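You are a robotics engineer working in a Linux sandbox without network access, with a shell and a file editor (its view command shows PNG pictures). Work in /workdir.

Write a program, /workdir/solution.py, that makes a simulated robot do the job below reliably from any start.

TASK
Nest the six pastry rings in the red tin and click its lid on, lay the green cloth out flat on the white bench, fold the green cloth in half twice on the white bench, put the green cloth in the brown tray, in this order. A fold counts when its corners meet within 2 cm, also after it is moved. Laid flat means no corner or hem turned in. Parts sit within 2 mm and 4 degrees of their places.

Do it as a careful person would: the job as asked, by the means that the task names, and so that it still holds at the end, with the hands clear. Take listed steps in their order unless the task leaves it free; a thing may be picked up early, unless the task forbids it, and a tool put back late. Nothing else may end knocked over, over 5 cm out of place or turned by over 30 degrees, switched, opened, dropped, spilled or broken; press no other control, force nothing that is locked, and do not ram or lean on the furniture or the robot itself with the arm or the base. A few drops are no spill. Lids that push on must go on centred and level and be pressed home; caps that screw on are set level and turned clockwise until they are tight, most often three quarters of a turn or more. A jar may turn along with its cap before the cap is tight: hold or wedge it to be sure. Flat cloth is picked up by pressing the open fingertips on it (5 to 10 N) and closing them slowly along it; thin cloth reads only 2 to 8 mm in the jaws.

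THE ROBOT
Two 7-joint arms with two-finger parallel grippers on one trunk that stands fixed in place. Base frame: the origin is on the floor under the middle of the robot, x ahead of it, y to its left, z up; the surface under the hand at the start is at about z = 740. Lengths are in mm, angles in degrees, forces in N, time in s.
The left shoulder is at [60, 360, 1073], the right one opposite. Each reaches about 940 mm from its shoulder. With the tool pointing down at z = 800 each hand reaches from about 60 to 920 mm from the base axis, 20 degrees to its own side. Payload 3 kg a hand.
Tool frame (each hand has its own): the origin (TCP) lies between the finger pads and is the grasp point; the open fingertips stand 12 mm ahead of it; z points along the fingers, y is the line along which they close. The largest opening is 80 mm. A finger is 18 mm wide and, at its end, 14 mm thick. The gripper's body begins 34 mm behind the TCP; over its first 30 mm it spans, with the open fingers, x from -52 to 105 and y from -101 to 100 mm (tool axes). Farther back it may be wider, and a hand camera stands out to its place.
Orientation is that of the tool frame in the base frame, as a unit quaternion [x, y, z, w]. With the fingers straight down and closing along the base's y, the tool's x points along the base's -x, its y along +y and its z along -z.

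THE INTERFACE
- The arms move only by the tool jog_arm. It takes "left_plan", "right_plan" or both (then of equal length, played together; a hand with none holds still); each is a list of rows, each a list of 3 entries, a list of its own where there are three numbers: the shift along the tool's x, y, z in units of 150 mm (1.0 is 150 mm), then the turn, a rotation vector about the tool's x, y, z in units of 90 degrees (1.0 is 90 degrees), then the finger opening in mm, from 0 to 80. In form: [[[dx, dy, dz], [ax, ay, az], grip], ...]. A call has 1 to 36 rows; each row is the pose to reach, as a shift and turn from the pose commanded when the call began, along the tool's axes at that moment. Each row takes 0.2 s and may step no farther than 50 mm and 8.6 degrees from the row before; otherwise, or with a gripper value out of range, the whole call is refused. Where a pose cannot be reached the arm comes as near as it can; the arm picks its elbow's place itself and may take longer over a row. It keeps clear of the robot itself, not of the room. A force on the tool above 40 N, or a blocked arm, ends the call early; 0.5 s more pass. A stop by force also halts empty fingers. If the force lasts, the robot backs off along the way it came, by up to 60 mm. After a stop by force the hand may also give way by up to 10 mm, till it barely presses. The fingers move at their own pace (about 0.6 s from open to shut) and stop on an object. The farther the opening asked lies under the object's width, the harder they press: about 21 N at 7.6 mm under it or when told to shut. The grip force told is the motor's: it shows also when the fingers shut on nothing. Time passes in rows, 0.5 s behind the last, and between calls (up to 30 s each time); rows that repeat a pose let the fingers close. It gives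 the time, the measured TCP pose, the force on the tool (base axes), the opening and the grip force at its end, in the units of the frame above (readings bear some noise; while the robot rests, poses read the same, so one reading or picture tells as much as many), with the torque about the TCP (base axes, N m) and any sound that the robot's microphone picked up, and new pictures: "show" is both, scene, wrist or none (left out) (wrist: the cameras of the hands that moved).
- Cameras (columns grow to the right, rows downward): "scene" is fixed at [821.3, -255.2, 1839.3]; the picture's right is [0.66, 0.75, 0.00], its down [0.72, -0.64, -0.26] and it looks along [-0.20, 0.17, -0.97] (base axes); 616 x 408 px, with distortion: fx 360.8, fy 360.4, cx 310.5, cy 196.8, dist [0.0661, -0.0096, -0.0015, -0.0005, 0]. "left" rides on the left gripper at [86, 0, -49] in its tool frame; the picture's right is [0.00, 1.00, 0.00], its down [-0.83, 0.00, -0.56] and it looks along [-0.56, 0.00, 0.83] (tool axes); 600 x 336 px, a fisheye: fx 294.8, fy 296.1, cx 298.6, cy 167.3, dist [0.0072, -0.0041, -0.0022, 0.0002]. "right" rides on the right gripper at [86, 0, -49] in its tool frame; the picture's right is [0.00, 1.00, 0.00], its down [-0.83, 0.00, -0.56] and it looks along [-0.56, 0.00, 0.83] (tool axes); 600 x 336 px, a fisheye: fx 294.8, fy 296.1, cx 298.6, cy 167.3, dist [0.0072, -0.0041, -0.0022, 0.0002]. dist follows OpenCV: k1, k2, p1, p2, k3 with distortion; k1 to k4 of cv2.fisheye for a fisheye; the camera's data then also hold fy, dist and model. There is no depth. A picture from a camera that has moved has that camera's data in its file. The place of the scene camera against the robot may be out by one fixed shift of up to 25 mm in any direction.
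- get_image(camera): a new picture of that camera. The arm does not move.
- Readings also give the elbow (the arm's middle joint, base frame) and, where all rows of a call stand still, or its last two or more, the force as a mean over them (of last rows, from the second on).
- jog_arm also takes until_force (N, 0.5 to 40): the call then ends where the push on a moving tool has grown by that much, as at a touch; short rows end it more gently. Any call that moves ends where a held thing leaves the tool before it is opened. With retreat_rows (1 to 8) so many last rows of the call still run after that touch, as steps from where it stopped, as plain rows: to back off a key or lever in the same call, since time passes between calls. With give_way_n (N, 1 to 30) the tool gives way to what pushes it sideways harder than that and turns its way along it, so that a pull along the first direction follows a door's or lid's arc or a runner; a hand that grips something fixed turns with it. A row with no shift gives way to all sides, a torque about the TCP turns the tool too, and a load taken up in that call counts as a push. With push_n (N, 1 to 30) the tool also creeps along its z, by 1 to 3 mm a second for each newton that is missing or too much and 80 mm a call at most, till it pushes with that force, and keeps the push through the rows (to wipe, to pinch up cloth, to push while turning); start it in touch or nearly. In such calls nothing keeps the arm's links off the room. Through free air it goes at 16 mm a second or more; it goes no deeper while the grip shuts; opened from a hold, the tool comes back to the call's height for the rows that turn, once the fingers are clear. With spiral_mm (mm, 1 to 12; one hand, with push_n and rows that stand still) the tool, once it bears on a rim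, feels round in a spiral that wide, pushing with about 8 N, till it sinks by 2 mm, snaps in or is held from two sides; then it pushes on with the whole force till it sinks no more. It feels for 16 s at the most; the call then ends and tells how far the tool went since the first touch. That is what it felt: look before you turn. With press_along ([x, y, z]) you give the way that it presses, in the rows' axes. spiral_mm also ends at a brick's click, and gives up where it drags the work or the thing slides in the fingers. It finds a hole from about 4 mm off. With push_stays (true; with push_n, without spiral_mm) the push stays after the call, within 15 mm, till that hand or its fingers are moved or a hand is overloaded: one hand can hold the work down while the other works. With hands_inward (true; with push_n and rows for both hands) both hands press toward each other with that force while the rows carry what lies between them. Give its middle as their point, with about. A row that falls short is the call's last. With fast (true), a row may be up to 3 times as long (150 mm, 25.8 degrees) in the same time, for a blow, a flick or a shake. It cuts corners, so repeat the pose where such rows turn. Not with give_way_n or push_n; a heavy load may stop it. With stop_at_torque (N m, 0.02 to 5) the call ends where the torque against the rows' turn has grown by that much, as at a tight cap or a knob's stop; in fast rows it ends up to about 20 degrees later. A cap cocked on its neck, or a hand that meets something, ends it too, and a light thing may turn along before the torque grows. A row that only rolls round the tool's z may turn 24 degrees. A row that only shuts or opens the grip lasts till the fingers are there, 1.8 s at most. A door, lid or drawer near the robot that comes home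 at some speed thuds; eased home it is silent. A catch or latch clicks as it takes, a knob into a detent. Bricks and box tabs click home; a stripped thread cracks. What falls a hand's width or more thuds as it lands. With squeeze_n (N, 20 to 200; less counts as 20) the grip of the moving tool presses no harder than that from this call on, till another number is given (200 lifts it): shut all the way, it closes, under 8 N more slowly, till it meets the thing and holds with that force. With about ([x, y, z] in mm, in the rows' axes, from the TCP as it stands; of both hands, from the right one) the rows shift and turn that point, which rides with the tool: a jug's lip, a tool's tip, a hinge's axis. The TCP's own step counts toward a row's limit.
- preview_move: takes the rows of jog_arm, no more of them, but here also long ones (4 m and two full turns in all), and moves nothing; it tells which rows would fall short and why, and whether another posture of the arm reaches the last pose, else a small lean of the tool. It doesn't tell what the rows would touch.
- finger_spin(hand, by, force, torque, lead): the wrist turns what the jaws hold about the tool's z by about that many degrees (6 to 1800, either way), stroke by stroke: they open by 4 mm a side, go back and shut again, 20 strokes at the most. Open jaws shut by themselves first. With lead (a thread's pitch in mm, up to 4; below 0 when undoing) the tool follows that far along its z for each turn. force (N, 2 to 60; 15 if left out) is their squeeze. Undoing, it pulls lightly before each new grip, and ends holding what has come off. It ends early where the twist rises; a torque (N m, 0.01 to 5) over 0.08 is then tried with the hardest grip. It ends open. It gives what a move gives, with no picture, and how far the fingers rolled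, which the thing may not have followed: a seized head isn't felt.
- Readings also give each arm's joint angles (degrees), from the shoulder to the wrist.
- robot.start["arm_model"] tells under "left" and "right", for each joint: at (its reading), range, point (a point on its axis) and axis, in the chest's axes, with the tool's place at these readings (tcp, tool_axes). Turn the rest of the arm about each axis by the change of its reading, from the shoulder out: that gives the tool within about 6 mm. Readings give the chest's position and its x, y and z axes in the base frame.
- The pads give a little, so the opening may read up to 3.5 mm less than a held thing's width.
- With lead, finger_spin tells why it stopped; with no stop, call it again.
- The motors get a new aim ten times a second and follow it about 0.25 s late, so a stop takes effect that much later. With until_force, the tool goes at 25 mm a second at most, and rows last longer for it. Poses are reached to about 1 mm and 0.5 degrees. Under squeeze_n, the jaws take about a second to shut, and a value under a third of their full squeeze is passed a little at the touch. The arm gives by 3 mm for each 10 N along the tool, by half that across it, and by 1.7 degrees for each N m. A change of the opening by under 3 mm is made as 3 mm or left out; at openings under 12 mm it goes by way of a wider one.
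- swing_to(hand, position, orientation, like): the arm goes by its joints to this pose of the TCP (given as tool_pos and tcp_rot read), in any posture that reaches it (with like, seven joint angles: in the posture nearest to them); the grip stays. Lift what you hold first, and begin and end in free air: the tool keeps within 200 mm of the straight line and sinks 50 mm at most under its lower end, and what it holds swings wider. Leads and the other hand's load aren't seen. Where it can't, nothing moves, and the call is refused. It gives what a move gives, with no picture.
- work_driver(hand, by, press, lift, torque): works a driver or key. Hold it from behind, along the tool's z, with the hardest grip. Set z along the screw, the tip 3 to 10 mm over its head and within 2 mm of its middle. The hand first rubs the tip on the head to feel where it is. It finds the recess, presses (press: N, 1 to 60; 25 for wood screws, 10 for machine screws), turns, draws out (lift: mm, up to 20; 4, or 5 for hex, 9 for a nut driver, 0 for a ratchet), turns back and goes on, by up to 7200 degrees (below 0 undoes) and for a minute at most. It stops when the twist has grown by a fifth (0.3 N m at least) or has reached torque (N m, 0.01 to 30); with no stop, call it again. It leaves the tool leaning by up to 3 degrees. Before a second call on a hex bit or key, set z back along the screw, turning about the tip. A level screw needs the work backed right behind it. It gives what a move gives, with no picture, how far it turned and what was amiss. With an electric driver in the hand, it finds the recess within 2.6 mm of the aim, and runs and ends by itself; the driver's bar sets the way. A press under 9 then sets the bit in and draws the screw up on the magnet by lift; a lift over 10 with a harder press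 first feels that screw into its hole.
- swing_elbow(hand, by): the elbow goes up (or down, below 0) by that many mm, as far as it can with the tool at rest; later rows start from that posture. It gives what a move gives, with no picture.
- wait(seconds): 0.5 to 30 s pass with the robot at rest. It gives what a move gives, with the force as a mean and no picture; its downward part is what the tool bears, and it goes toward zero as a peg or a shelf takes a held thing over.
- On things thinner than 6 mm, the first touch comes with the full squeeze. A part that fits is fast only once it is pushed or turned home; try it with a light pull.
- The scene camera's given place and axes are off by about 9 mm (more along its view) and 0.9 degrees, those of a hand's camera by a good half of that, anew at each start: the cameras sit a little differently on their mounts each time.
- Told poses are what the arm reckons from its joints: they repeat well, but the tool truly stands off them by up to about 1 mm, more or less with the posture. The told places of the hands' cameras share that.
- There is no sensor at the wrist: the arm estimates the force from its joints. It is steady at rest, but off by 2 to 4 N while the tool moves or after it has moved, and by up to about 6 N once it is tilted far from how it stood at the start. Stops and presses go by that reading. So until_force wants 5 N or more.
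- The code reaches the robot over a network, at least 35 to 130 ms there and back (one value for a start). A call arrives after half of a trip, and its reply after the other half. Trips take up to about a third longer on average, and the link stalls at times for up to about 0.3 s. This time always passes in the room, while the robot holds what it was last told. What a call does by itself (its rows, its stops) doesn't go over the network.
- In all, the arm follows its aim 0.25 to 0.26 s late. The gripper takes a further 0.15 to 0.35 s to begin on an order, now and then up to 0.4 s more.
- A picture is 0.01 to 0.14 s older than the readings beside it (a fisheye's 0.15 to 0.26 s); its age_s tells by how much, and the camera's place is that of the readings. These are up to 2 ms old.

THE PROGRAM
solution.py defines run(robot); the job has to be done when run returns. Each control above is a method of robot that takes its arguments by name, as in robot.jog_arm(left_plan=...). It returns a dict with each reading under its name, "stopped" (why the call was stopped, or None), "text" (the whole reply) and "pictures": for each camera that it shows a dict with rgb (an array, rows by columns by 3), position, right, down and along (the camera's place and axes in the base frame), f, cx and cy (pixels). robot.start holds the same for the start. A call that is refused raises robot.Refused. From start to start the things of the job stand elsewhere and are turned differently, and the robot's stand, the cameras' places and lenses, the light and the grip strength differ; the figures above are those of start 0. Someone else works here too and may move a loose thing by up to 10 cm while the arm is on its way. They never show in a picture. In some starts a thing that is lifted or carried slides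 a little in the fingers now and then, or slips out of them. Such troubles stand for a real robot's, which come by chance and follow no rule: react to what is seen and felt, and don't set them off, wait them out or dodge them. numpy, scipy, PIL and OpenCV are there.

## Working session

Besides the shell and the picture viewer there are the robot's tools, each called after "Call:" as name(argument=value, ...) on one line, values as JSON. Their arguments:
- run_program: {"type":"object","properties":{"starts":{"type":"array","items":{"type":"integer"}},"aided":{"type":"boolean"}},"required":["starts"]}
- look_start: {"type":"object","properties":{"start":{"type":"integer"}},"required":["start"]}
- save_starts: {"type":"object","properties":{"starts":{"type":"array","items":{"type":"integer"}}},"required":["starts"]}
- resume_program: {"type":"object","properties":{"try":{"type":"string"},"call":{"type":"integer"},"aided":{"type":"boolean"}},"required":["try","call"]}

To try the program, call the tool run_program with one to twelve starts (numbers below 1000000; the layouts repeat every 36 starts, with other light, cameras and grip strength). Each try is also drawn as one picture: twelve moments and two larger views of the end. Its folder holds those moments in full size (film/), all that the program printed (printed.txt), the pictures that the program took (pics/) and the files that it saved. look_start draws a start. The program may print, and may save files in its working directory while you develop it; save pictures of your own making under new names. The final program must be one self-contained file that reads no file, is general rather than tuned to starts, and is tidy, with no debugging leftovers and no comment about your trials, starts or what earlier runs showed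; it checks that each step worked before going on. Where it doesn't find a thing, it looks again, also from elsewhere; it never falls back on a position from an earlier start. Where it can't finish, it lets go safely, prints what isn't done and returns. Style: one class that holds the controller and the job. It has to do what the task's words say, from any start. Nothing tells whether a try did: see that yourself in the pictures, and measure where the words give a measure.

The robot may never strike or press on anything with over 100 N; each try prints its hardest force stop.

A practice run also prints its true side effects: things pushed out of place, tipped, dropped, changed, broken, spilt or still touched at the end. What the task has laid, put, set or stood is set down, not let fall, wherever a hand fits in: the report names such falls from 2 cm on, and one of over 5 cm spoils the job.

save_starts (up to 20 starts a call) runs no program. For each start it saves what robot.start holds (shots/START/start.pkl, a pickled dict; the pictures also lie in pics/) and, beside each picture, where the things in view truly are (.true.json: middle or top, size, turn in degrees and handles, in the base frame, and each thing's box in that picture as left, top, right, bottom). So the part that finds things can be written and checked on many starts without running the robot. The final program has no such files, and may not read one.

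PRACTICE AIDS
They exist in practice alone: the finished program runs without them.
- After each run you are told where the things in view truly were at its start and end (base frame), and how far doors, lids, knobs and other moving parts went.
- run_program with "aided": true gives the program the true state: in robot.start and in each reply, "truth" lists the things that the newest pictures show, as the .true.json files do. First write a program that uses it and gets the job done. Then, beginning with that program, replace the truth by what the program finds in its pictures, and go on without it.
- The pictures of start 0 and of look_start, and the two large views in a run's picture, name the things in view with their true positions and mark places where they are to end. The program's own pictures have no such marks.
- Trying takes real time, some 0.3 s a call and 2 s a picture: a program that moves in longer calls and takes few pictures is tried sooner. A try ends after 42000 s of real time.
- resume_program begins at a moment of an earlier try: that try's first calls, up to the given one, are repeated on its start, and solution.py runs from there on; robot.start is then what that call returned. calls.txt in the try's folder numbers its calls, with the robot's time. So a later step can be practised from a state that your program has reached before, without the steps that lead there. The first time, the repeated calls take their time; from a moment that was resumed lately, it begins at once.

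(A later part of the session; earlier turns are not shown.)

```bash
cd /workdir && ls -la . src dev && wc -l src/*.py && cat build.sh
```

```text
.:
total 172
drwxr-xr-x 10 agent agent  4096 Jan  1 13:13 .
drwxr-xr-x 22 root  root   4096 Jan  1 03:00 ..
drwxr-xr-x  2 agent agent  4096 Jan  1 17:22 __pycache__
-rwxr-xr-x  1 agent agent   172 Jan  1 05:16 build.sh
drwxr-xr-x  3 agent agent  4096 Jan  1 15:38 dev
-rw-r--r--  1 agent agent   602 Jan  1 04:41 dump.py
-rw-r--r--  1 agent agent   453 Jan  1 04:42 mont.py
-rw-r--r--  1 agent agent   757 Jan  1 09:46 mv.py
-rw-r--r--  1 agent agent   580 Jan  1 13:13 mz.py
drwxr-xr-x  2 agent agent  4096 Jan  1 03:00 pics
-rw-r--r--  1 agent agent   553 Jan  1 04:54 pk.py
drwxr-xr-x 87 agent agent  4096 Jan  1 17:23 runs
drwxr-xr-x 42 agent agent  4096 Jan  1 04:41 shots
-rw-r--r--  1 agent agent 96310 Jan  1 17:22 solution.py
drwxr-xr-x  2 agent agent  4096 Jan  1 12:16 src
drwxr-xr-x  3 agent agent  4096 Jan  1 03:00 start0
drwxr-xr-x  2 agent agent  4096 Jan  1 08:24 view

dev:
total 132
drwxr-xr-x  3 agent agent 4096 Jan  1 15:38 .
drwxr-xr-x 10 agent agent 4096 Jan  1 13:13 ..
-rw-r--r--  1 agent agent 3074 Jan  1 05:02 base.py
-rw-r--r--  1 agent agent 1094 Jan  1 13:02 bite.py
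-rw-r--r--  1 agent agent  983 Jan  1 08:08 c1.py
-rw-r--r--  1 agent agent 1225 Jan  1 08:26 c2.py
-rw-r--r--  1 agent agent 3546 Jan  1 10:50 c3.py
-rw-r--r--  1 agent agent  447 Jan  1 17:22 c4.py
-rw-r--r--  1 agent agent 4317 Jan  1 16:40 cd.py
-rw-r--r--  1 agent agent  813 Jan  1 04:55 cl.py
-rw-r--r--  1 agent agent 2078 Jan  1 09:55 dev.py
-rw-r--r--  1 agent agent 1228 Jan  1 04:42 e1.py
-rw-r--r--  1 agent agent 1688 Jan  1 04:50 e2.py
-rw-r--r--  1 agent agent  788 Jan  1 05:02 e3.py
-rw-r--r--  1 agent agent  880 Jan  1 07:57 e4.py
-rw-r--r--  1 agent agent 1356 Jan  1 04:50 kin.py
-rw-r--r--  1 agent agent  944 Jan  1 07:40 off.py
-rw-r--r--  1 agent agent  910 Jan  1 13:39 p1.py
-rw-r--r--  1 agent agent   56 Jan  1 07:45 r4.py
drwxr-xr-x  2 agent agent 4096 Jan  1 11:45 src_old
-rw-r--r--  1 agent agent  634 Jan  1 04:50 t1.py
-rw-r--r--  1 agent agent 1232 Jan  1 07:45 t10.py
-rw-r--r--  1 agent agent  796 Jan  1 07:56 t11.py
-rw-r--r--  1 agent agent 1440 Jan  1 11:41 t12.py
-rw-r--r--  1 agent agent 1825 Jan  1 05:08 t2.py
-rw-r--r--  1 agent agent 2283 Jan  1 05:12 t3.py
-rw-r--r--  1 agent agent 1191 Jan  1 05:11 t4.py
-rw-r--r--  1 agent agent  917 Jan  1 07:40 t5.py
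-rw-r--r--  1 agent agent 1258 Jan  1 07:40 t6.py
-rw-r--r--  1 agent agent  820 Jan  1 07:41 t7.py
-rw-r--r--  1 agent agent  658 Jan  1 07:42 t8.py
-rw-r--r--  1 agent agent 1096 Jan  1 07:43 t9.py

src:
total 108
drwxr-xr-x  2 agent agent  4096 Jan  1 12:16 .
drwxr-xr-x 10 agent agent  4096 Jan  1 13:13 ..
-rw-r--r--  1 agent agent 20007 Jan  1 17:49 10_head.py
-rw-r--r--  1 agent agent 11772 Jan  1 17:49 20_cloth_vision.py
-rw-r--r--  1 agent agent  8124 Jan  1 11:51 30_control.py
-rw-r--r--  1 agent agent 22665 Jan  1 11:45 40_rings.py
-rw-r--r--  1 agent agent  4607 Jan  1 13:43 50_room.py
-rw-r--r--  1 agent agent 17254 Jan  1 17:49 60_cloth.py
-rw-r--r--  1 agent agent  4815 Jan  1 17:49 70_fold.py
  439 src/10_head.py
  229 src/20_cloth_vision.py
  167 src/30_control.py
  429 src/40_rings.py
   88 src/50_room.py
  322 src/60_cloth.py
   89 src/70_fold.py
 1763 total
#!/bin/bash
cd /workdir
if [ -n "$1" ]; then cat src/[1-8]*.py dev/dev.py "$@" > solution.py; else cat src/*.py > solution.py; fi
python3 -m py_compile solution.py && date
```

```bash
cd /workdir && cat src/10_head.py src/70_fold.py
```

```text
"""Nest the pastry rings, close the tin, then spread, fold and stow the cloth.

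Lengths are in mm and angles in degrees, in the robot's base frame.  A pose is
[x, y, z, yaw, tilt, roll]: all angles zero is the tool pointing down with its
camera on the robot's side, and a positive tilt raises the camera's side.
"""
from collections import namedtuple
from itertools import permutations
from types import SimpleNamespace

import cv2
import numpy as np
from scipy.ndimage import gaussian_filter1d, minimum_filter1d
from scipy.optimize import least_squares
from scipy.spatial.transform import Rotation

LEFT, RIGHT = "left", "right"
HANDS = (LEFT, RIGHT)
SIDE = {LEFT: 1, RIGHT: -1}
OTHER = {LEFT: RIGHT, RIGHT: LEFT}
DOWN = np.diag([-1.0, 1.0, -1.0])
UP = np.array([0.0, 0.0, 1.0])

BENCH_Z = 740.0
TIP = 12.0                  # fingertips ahead of the TCP
CAMERA = np.array([86.0, 0.0, -49.0])       # a hand's camera, in its tool frame
TILTS = (0, 10, 19, 27)     # a leaning hand reaches farther
TIN_FLOOR = 3.0
LID_SEAT = 10.0             # the closed lid's lower edge above the bench
KNOB_TOP = 49.0
KNOB = 22.0
SAFE_Z = 880.0              # a hand at this height clears all that lies on the bench

LENGTH, BREADTH = 500.0, 350.0      # of the cloth
DIAGONAL = float(np.hypot(LENGTH, BREADTH))
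PRESS_Z = BENCH_Z + TIP     # the TCP when the fingertips touch the bench
PINCH_OPENING = 46.0
CORNER_DEPTH = 34.0         # how far from its tip a corner is pinched
HEM_DEPTH = 16.0            # how far from the hem an edge is pinched
SCOOP_INSET = {LEFT: 24.0, RIGHT: 28.0}     # how far from the side edges a hem is scooped
LEAST_GAP = 1.3             # between fingers that hold cloth
TRAY = (320.0, 250.0)
TRAY_FLOOR_Z, TRAY_RIM_Z = BENCH_Z + 4, BENCH_Z + 30

CELL = 2.0                  # maps of the bench: rows along x, columns along y
MAP_ORIGIN = np.array([150.0, -760.0])
MAP_SHAPE = (460, 720)

# Hue range and least saturation of each colour, after white balance.
COLOURS = {
    "teal": (168, 205, 0.25), "pink": (322, 352, 0.22), "orange": (11, 29, 0.42),
    "yellow": (33, 58, 0.30), "green": (95, 134, 0.20), "purple": (245, 290, 0.20),
    "red": (350, 370, 0.36), "brown": (0, 34, 0.19), "cloth": (115, 166, 0.17),
}
# Colour, radius and height of the round things; for the tin, of its red band.
ROUND = {
    "teal": ("teal", 11.4, 30.0), "pink": ("pink", 14.8, 30.0),
    "orange": ("orange", 18.3, 30.0), "yellow": ("yellow", 21.8, 30.0),
    "green": ("green", 25.3, 30.0), "purple": ("purple", 28.8, 30.0),
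    "lid": ("red", 36.4, 28.4), "tin": ("red", 36.1, 10.3),
}
RINGS = ("teal", "pink", "orange", "yellow", "green", "purple")

# Both hands at once: their middle, the heading of the line from the right hand to the left,
# their distance, how far each is turned toward the other, how far each leans toward its camera,
# and how far both lean about the line.
Pair = namedtuple("Pair", "x y z line span toe splay pitch", defaults=(90.0, 0.0, 0.0))


class Failed(Exception):
    """A step of the job could not be done."""


# ---------------------------------------------------------------- geometry

def unit(v):
    v = np.asarray(v, float)
    return v / np.maximum(np.linalg.norm(v, axis=-1, keepdims=True), 1e-9)


def heading(v):
    return float(np.degrees(np.arctan2(v[1], v[0])))


def direction(angle):
    return np.array([np.cos(np.radians(angle)), np.sin(np.radians(angle))])


def across(v):
    """The plane vector v turned a quarter turn to the left."""
    return np.array([-v[1], v[0]])


def wrap(angle, period=360.0):
    return (angle + period / 2) % period - period / 2


def pose_at(xy, z, yaw=0.0, tilt=0.0, roll=0.0):
    return np.array([xy[0], xy[1], z, yaw, tilt, roll], float)


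def raised(pose, z):
    return np.r_[pose[:2], z, pose[3:]]


def shifted(pose, by):
    return pose + np.r_[by, np.zeros(6 - len(by))]


def tool_axes(pose):
    """The tool's axes in the base frame, as columns."""
    (sa, sb, sc), (ca, cb, cc) = np.sin(np.radians(pose[3:])), np.cos(np.radians(pose[3:]))
    return np.array([[ca * cb, ca * sb * sc - sa * cc, ca * sb * cc + sa * sc],
                     [sa * cb, sa * sb * sc + ca * cc, sa * sb * cc - ca * sc],
                     [-sb, cb * sc, cb * cc]]) @ DOWN


def turned(pose, pivot, angle):
    """A pose leaned by an angle about a level axis through its TCP."""
    turn = Rotation.from_rotvec(np.r_[pivot, 0.0] * angle, degrees=True).as_matrix()
    yaw, tilt, roll = Rotation.from_matrix(turn @ tool_axes(pose) @ DOWN).as_euler("ZYX", degrees=True)
    return np.r_[pose[:3], pose[3] + wrap(yaw - pose[3]), tilt, roll]


def underside(pose):
    """The height of the lowest corner of the gripper's body."""
    body = np.array([[x, y, -34.0] for x in (-52, 105) for y in (-100, 100)])
    return pose[2] + (body @ tool_axes(pose)[2]).min()


# ---------------------------------------------------------------- pictures

def lens_angle(shot, theta):
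    k, t2 = shot.dist, theta * theta
    return theta * (1 + t2 * (k[0] + t2 * (k[1] + t2 * (k[2] + t2 * k[3]))))


def project(shot, points):
    """Pixels at which a hand camera sees points."""
    local = (np.asarray(points, float) - shot.eye) @ shot.axes.T
    radial = np.maximum(np.hypot(local[..., 0], local[..., 1]), 1e-9)
    scale = lens_angle(shot, np.minimum(np.arctan2(radial, local[..., 2]), 1.6)) / radial
    return local[..., :2] * scale[..., None] * shot.focal + shot.centre


def unproject(shot, pixels, z):
    """Where the rays through pixels meet the level z."""
    plane = (np.asarray(pixels, float) - shot.centre) / shot.focal
    seen = np.maximum(np.linalg.norm(plane, axis=-1), 1e-9)
    theta = seen
    for _ in range(4):
        theta = theta + seen - lens_angle(shot, theta)
    rays = np.concatenate([plane * (np.sin(theta) / seen)[..., None],
                           np.cos(theta)[..., None]], axis=-1) @ shot.axes
    return shot.eye + rays * ((z - shot.eye[2]) / np.minimum(rays[..., 2:], -1e-3))


def sample(image, pixels, outside=0.0):
    """An image's values at pixels, interpolated."""
    flat = np.asarray(pixels, np.float32).reshape(-1, 2)
    rows = np.resize(flat, (-(-len(flat) // 512), 512, 2))
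    values = cv2.remap(image, rows, None, cv2.INTER_LINEAR,
                       borderMode=cv2.BORDER_CONSTANT, borderValue=outside)
    return values.ravel()[:len(flat)].reshape(np.shape(pixels)[:-1])


def correct_mount(shot, offset):
    """Applies a calibration: the mount's shift and turn, and how far blur moves an edge."""
    shot.eye = shot.told_eye + offset[:3] @ shot.told_axes
    shot.axes = Rotation.from_rotvec(offset[3:6], degrees=True).as_matrix() @ shot.told_axes
    shot.fringe = offset[6]


def bench_tint(rgb):
    """The colour cast of a picture that shows mostly bench."""
    pixels = rgb[20:240:4, 60:-60:4].reshape(-1, 3).astype(np.float32) + 1
    pixels = pixels[pixels.mean(axis=1) > np.percentile(pixels.mean(axis=1), 55)]
    return np.median(pixels / pixels.mean(axis=1, keepdims=True), axis=0)


def make_shot(picture, hand, pose, gap, tint, offset):
    """A hand camera's picture, white-balanced, with its geometry and blind spots."""
    rgb = cv2.GaussianBlur(picture["rgb"].astype(np.float32), (0, 0), 0.7) / tint
    hsv = cv2.cvtColor((rgb / 255).astype(np.float32), cv2.COLOR_RGB2HSV)
    light = (picture["rgb"] / (255 * tint)).astype(np.float32) ** 2.2
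    shot = SimpleNamespace(
        purity=cv2.GaussianBlur(np.ptp(light, axis=2), (0, 0), 0.7) * 400,
        hand=hand, pose=pose, hue=hsv[..., 0], saturation=hsv[..., 1],
        chroma=np.ptp(rgb, axis=2).astype(np.float32), grey=rgb.mean(axis=2).astype(np.float32),
        told_eye=np.array(picture["position"], float),
        told_axes=np.array([picture["right"], picture["down"], picture["along"]], float),
        focal=np.array([picture["f"], picture["fy"]]), dist=picture["dist"],
        centre=np.array([picture["cx"], picture["cy"]]), masks={}, lookups={})
    correct_mount(shot, offset)
    blind = np.zeros(shot.hue.shape, np.uint8)
    for side in (-1, 1):
        finger = np.array([[x, side * (gap / 2 + y), z] for x in (-11, 11)
                           for y, z in ((0, 13), (15, 13), (0, -14), (20, -6), (42, -34))])
        hull = cv2.convexHull(project(shot, pose[:3] + finger @ tool_axes(pose).T).astype(np.int32))
        cv2.fillConvexPoly(blind, hull, 1)
    blind = cv2.dilate(blind, np.ones((3, 3), np.uint8), iterations=5 if offset.any() else 16)
    rows, columns = np.indices(blind.shape)
    blind[np.hypot(columns - shot.centre[0], rows - shot.centre[1]) > 305] = 1
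    shot.visible = (1 - blind).astype(np.float32)
    return shot


def colour_mask(shot, colour):
    if colour not in shot.masks:
        low, high, saturation = COLOURS[colour]
        mask = ((shot.hue - low) % 360 < high - low) & (shot.saturation > saturation)
        shot.masks[colour] = (mask & (shot.chroma > 5)).astype(np.float32)
    return shot.masks[colour]


def to_cells(xy):
    """Map pixels (column, row) of places on the bench."""
    return ((np.asarray(xy)[..., :2] - MAP_ORIGIN) / CELL)[..., ::-1]


def to_bench(cells):
    return np.asarray(cells, float)[..., ::-1] * CELL + MAP_ORIGIN


def map_of(shot, image, z=BENCH_Z + 2):
    """An image of a shot, laid out on the bench's map."""
    if z not in shot.lookups:
        xy = to_bench(np.indices(MAP_SHAPE)[::-1].transpose(1, 2, 0))
        shot.lookups[z] = project(shot, np.dstack([xy, np.full(MAP_SHAPE, z)])).astype(np.float32)
    return cv2.remap(image, shot.lookups[z], None, cv2.INTER_LINEAR)


def disc(size):
    return cv2.getStructuringElement(cv2.MORPH_ELLIPSE, (size, size))


# ---------------------------------------------------------------- round things

def label(name):
    return name + " ring" if name in RINGS else name


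def width(name):
    """How wide a thing is where it is held."""
    return KNOB if name == "lid" else 2 * ROUND[name][1]


def hold_height(name):
    """The TCP above the foot of a held thing."""
    return 47.0 if name == "lid" else 32.0


def close_views(grasp):
    """Poses above a grasp, to either side, from which the camera sees the thing's wall well."""
    axes = tool_axes(grasp)
    behind = np.linalg.norm((axes @ CAMERA)[:2])
    aside = np.sqrt(max(0.0, (84 + 1.2 * grasp[4]) ** 2 - behind ** 2))
    return [shifted(grasp, side * axes[:, 1] + 48 * UP) for side in {-aside, aside}]


def sight(shot, point):
    """The level direction in which a camera sees a point."""
    return unit((point - shot.eye) * [1, 1, 0])


def cross_bearings(shots, readings, point=None):
    """A vector, and the error along the line of sight that its readings in several shots share."""
    sights = [sight(shot, readings[0] if point is None else point) for shot in shots]
    terms = np.vstack([np.c_[np.eye(3), along] for along in sights])
    solution = np.linalg.lstsq(terms, np.ravel(readings), rcond=None)[0]
    return np.r_[solution[:2], readings[0][2]], solution[3]


def outline(shot, name, foot, axis=UP):
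    """Points on a round thing's silhouette, from its foot, and their normals in the picture."""
    _, radius, height = ROUND[name]
    first = unit(np.cross(axis, [0.3, 1.0, 0.7]))
    angles = np.linspace(0, 2 * np.pi, 64, endpoint=False)[:, None]
    radial = np.cos(angles) * first + np.sin(angles) * np.cross(axis, first)
    view = shot.eye - foot
    along = view @ axis
    facing = radial @ view > radius
    on_foot = facing if along > 0 else ~facing
    on_top = ~facing if along > height else facing
    if 0 < along <= height:
        on_foot = on_top = facing
    if name == "tin":
        on_top = np.zeros_like(facing)
    nested = name in RINGS and abs(foot[2] - BENCH_Z - TIN_FLOOR) < 1e-6
    if nested:                              # the tin hides the lower part of the wall
        on_foot = np.zeros_like(facing)
    points = [radial[on_foot] * radius, radial[on_top] * radius + axis * height]
    tangents = [np.cross(axis, radial[on_foot]), np.cross(axis, radial[on_top])]
    level = view - along * axis
    if np.linalg.norm(level) > radius + 1:
        cosine = radius / np.linalg.norm(level)
        steps = np.arange(17.5 if nested else 2.5, height - 1, 3.0)[:, None]
        for side in (-1, 1):
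            edge = cosine * unit(level) + side * np.sqrt(1 - cosine ** 2) * np.cross(axis, unit(level))
            points.append(edge * radius + steps * axis)
            tangents.append(np.tile(axis, (len(steps), 1)))
    points, tangents = np.vstack(points), np.vstack(tangents)
    pixels = project(shot, foot + points)
    normals = unit(project(shot, foot + points + 0.2 * tangents) - pixels)[:, ::-1] * [1, -1]
    outward = pixels - project(shot, foot + axis * height / 2)
    return points, normals * np.sign((normals * outward).sum(axis=1))[:, None]


def find_edges(shot, name, foot, axis=UP, reach=4.0):
    """Pairs a thing's silhouette with the edges of its colour in the picture."""
    points, normals = outline(shot, name, foot, axis)
    if len(points) < 8:
        return SimpleNamespace(points=points[:0], normals=normals[:0], pixels=normals[:0], seen=0)
    pixels = project(shot, foot + points)
    steps = np.arange(-reach - 3, reach + 3.1, 0.5)
    lines = pixels[:, None] + steps[:, None] * normals[:, None]
    seen = sample(shot.visible, lines[:, [len(steps) // 2 - 6, len(steps) // 2 + 6]]).min(axis=1) > 0.9
    total = np.cumsum(sample(colour_mask(shot, ROUND[name][0]), lines), axis=1)
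    drop = (2 * total[:, 4:-4] - total[:, :-8] - total[:, 8:]) / 4
    best = np.argmax(drop - 0.02 * np.abs(steps[4:-4]), axis=1)
    rows = np.arange(len(points))
    chroma = sample(shot.purity, lines)
    window = np.clip(best[:, None] + np.arange(-1, 9), 0, len(steps) - 2)
    fall = np.maximum(chroma[rows[:, None], window] - chroma[rows[:, None], window + 1], 0) ** 2
    shift = ((steps[window] + 0.25) * fall).sum(axis=1) / np.maximum(fall.sum(axis=1), 1e-6)
    found = pixels + shift[:, None] * normals
    good = seen & (drop[rows, best] > 0.5) & (fall.sum(axis=1) > 0.02) & (sample(shot.visible, found) > 0.9)
    return SimpleNamespace(points=points[good], normals=normals[good], pixels=found[good],
                           seen=int(seen.sum()))


def edge_errors(shot, edges, foot, turn=None):
    points = edges.points if turn is None else edges.points @ turn.T
    return ((project(shot, foot + points) - edges.pixels) * edges.normals).sum(axis=1) + shot.fringe


def fit_round(shot, name, foot, shifts=np.eye(3)[:2], axis=UP, hinges=(), reaches=(6, 3, 2)):
    """Fits a round thing's silhouette; it may shift along `shifts` and turn about `hinges`."""
    foot, count = np.array(foot, float), len(shifts)
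    hinges = np.reshape(hinges, (-1, 3))
    # The last unknown swells the silhouette: light and shade move a colour's edge a little.
    stiffness = np.r_[np.full(count + len(hinges), 0.03), 4.0 if count == 3 or name == "tin" else 0.8]

    def turn(x):
        return Rotation.from_rotvec(x[count:-1] @ hinges, degrees=True).as_matrix()

    def errors(x):
        return np.r_[edge_errors(shot, edges, foot + x[:count] @ shifts, turn(x)) + x[-1], stiffness * x]

    for reach in reaches:
        edges = find_edges(shot, name, foot, axis, reach)
        if len(edges.points) < 10:
            return SimpleNamespace(foot=foot, axis=axis, match=0.0, count=0)
        result = least_squares(errors, np.zeros(len(stiffness)), loss="soft_l1", f_scale=0.4, max_nfev=15)
        foot, axis = foot + result.x[:count] @ shifts, turn(result.x) @ axis
    pixel = np.linalg.norm(foot - shot.eye) / shot.focal[0]
    close = int((np.abs(result.fun[:len(edges.points)]) < max(1.1, 0.55 / pixel)).sum())
    match = close / max(edges.seen, 24) if abs(result.x[-1]) < 1.3 + 0.7 / pixel else 0.0
    return SimpleNamespace(foot=foot, axis=axis, match=match, count=close)


def detect_round(shot, name, z=BENCH_Z):
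    """Fits of an upright round thing at the patches of its colour, the best first."""
    colour, radius, height = ROUND[name]
    mask = colour_mask(shot, colour)
    patches = cv2.dilate((mask * shot.visible).astype(np.uint8), np.ones((3, 3), np.uint8))
    _, _, stats, centres = cv2.connectedComponentsWithStats(patches)
    span = np.linspace(-1, 1, 21) * (radius + 15)
    grid = np.stack(np.meshgrid(span, span, [0.0]), axis=-1).reshape(-1, 3)
    fits = []
    for index in 1 + np.argsort(-stats[1:, cv2.CC_STAT_AREA])[:5]:
        guess = np.r_[unproject(shot, centres[index], z + height / 2)[:2], z]
        if stats[index, cv2.CC_STAT_AREA] < 30 or np.linalg.norm(guess - shot.eye) > 850:
            continue
        points, normals = outline(shot, name, guess)
        if len(points) < 8:
            continue
        pixels = project(shot, guess + grid[:, None] + points[::2])
        margin = max(1.2, 0.6 * (span[1] - span[0]) * shot.focal[0] / np.linalg.norm(guess - shot.eye))
        score = (sample(mask, pixels - margin * normals[::2])
                 * (1 - sample(mask, pixels + margin * normals[::2], 1.0))).sum(axis=1)
        fit = fit_round(shot, name, guess + grid[np.argmax(score)], reaches=(3 * margin + 2, 3, 2))
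        if name == "tin" and sample(mask, project(shot, fit.foot + 20 * UP)) > 0.5:
            continue
        if fit.match > 0.45:
            fits.append(fit)
    return sorted(fits, key=lambda fit: -fit.match)


def detect_lying(shot, name):
    """The best fit of a ring that lies on its side, or None."""
    colour, radius, height = ROUND[name]
    mask = (colour_mask(shot, colour) * shot.visible).astype(np.uint8)
    _, _, stats, centres = cv2.connectedComponentsWithStats(cv2.dilate(mask, np.ones((5, 5), np.uint8)))
    fits = []
    for index in 1 + np.argsort(-stats[1:, cv2.CC_STAT_AREA])[:2]:
        middle = unproject(shot, centres[index], BENCH_Z + radius)
        if stats[index, cv2.CC_STAT_AREA] > 80 and np.linalg.norm(middle - shot.eye) < 600:
            for angle in range(0, 180, 20):
                axis = np.r_[direction(angle), 0.0]
                fits.append(fit_round(shot, name, middle - axis * height / 2, axis=axis, hinges=[UP],
                                      reaches=(12, 6, 3, 2)))
    return max((fit for fit in fits if fit.match > 0.65), key=lambda fit: fit.match, default=None)


def hide_round(shot, name, foot, axis):
    """Marks what a round thing covers in a picture as not visible."""
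    hull = cv2.convexHull(project(shot, foot + outline(shot, name, foot, axis)[0]).astype(np.int32))
    cv2.fillConvexPoly(shot.visible, hull, 0.0)
    cv2.polylines(shot.visible, [hull], True, 0.0, 5)


def adjust_mounts(shots, places, offsets):
    """Refines the cameras' mounts and the things' places together, from many views."""
    names, hands = list(places), sorted({shot.hand for shot in shots})
    prior = np.tile([0.1] * 3 + [1.0] * 4, len(hands))
    x = np.r_[np.ravel([offsets[hand] for hand in hands]), np.ravel([places[n][:2] for n in names])]

    def unpack(x):
        mounts = dict(zip(hands, x[:len(prior)].reshape(-1, 7)))
        for shot in shots:
            correct_mount(shot, mounts[shot.hand])
        return mounts, {n: np.r_[xy, BENCH_Z] for n, xy in zip(names, x[len(prior):].reshape(-1, 2))}

    def errors(x):
        feet = unpack(x)[1]
        return np.concatenate([edge_errors(shot, edges, feet[name]) for shot, name, edges in pairs]
                              + [prior * x[:len(prior)], 0.01 * (x - first)])

    for slack in (25, 6):
        feet, pairs, first = unpack(x)[1], [], x.copy()
        for shot in shots:
            for name in names:
                fit = fit_round(shot, name, feet[name], reaches=(12, 4, 2))
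                if fit.match > 0.6 and name != "tin" and np.linalg.norm(fit.foot - feet[name]) < slack:
                    pairs.append((shot, name, find_edges(shot, name, fit.foot, reach=2)))
        result = least_squares(errors, x, loss="soft_l1", f_scale=0.5, max_nfev=30, x_scale="jac")
        x = result.x
    return unpack(x)

    # ------------------------------------------------------------ folding and stowing the cloth

    def fold_by_middle(self, points):
        """Lifts the flat cloth by its short middle line, so that it hangs in half, and lays it down so.

        It is laid aslant, for the hands to take its end without meeting each other.
        """
        grasp, hang, line = middle_pair(points), LENGTH / 2 - 5, 60.0
        self.pinch_with_both({hand: self.pinch_pose(hand, pose[:2], pose[3])
                              for hand, pose in self.pair_poses(grasp).items()}, points)
        hanging = grasp._replace(z=BENCH_Z + hang + 40)
        self.carry_cloth(hanging, speed=120)
        span = self.stretch(hanging._replace(span=BREADTH - 20), slack=0)
        crease = [max(self.near_edge + 212, 600), 100] + (LENGTH / 4 - 12) * direction(line - 90)
        end = Pair(*crease, 0.0, line, span - 2, pitch=20)
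        self.lay(end, 1, hang)
        self.sweep_off(end, 1, 35)

    def scoop(self, tips, points, depth, pitch):
        """Takes all layers by an edge: the forward fingers pin them, the others push the edge up against these."""
        opening = depth + 12
        grasp = hem_pair(tips, depth - opening / 2)._replace(pitch=pitch)
        poses, forward = self.pair_poses(grasp), direction(grasp.line - 90)
        self.hover(poses, points, opening)
        self.touch_down(poses)
        for hand in HANDS:
            self.rub([hand], 0.0, forward)
        return hem_pair(tips, depth - 2)

    def let_go(self, end):
        """Sets down the edge that both hands hold, and takes them away."""
        self.carry_cloth(end, speed=40, dwell=1)
        self.fingers(HANDS, 12, 20, 20)
        self.lift_hands(HANDS)
        aside = 50 * direction(end.line)
        self.move({hand: [self.lean(hand, shifted(self.pose(hand), SIDE[hand] * aside))] for hand in HANDS})

    def fold_by_hem(self, points, depth=42.0):
        """Takes the halved cloth by one end, draws it within reach and lays that end over onto the other."""
        def over(tips, distance, z):
            return hem_pair(tips, distance, z)._replace(span=grasp.span)

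        def reachable(pull):
            poses = self.pair_poses(over(front, -pull, PRESS_Z + 15))
            return min(0, *(self.slack(hand, pose) for hand, pose in poses.items()))

        def seen(tips, way):
            return {hand: corner_on_bench(self.shoot(hand), tips[hand], way * forward, SIDE[hand] * across(forward))
                    for hand in HANDS}

        def found(tips):
            tips = seen(tips, -1)
            if any(tip is None for tip in tips.values()):
                raise Failed("the far corners of the cloth are not seen")
            return tips

        rear, front = end_tips(points, 60.0)
        forward = unit(sum(front.values()) - sum(rear.values()))
        grasp = self.scoop(rear, points, depth, 2.5)
        self.carry_cloth(ahead(grasp, 50, PRESS_Z + 70), speed=80, dwell=3)
        if any(tip is not None for tip in seen(rear, 1).values()):
            raise Failed("a layer of the cloth stays on the bench")
        pull, half = max(range(0, 200, 10), key=reachable), (BREADTH - depth) / 2
        top = PRESS_Z + half - 8
        self.carry_cloth(ahead(grasp, 20 - pull, PRESS_Z + 55), ahead(grasp, half - 20 - pull, top), speed=100, dwell=3)
        front = found({hand: tip - pull * forward for hand, tip in front.items()})
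        self.carry_cloth(over(front, -half - 8, top), over(front, 8 - half, top), over(front, -50, PRESS_Z + 62),
                         speed=100, dwell=3)
        front = found(front)
        self.carry_cloth(over(front, -14, PRESS_Z + 28), speed=60)
        self.cloth = np.mean(list(front.values()), axis=0) - forward * half / 2
        self.let_go(over(front, -4, PRESS_Z + 13))

    def stow(self, points):
        """Sets the tray behind the folded cloth, and draws that over the rim into it by its last crease."""
        rear, front = end_tips(points, 60.0)
        back = unit(sum(rear.values()) - sum(front.values()))
        self.slide_tray(np.mean(list(rear.values()), axis=0) + (TRAY[1] / 2 + 45) * back, wrap(heading(back) + 90, 180))
        points = self.see_cloth()
        rear, front = end_tips(points, 60.0)
        grasp = self.scoop(rear, points, 34.0, 2.5)
        rim = ahead(Pair(*self.tray.middle, 0.0, self.tray.axis + 180, grasp.span), TRAY[1] / 2, 0.0)
        self.carry_cloth(ahead(grasp, 4, PRESS_Z + 25), ahead(rim, 45, PRESS_Z + 56), ahead(rim, -45, PRESS_Z + 56),
                         speed=80, dwell=1)
        self.carry_cloth(ahead(rim, -120, PRESS_Z + 35), speed=80, dwell=1)
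        self.carry_cloth(ahead(rim, -180, PRESS_Z + 26), speed=60, dwell=1)
        self.cloth = self.tray.middle
        self.let_go(ahead(rim, -190, PRESS_Z + 16))
```

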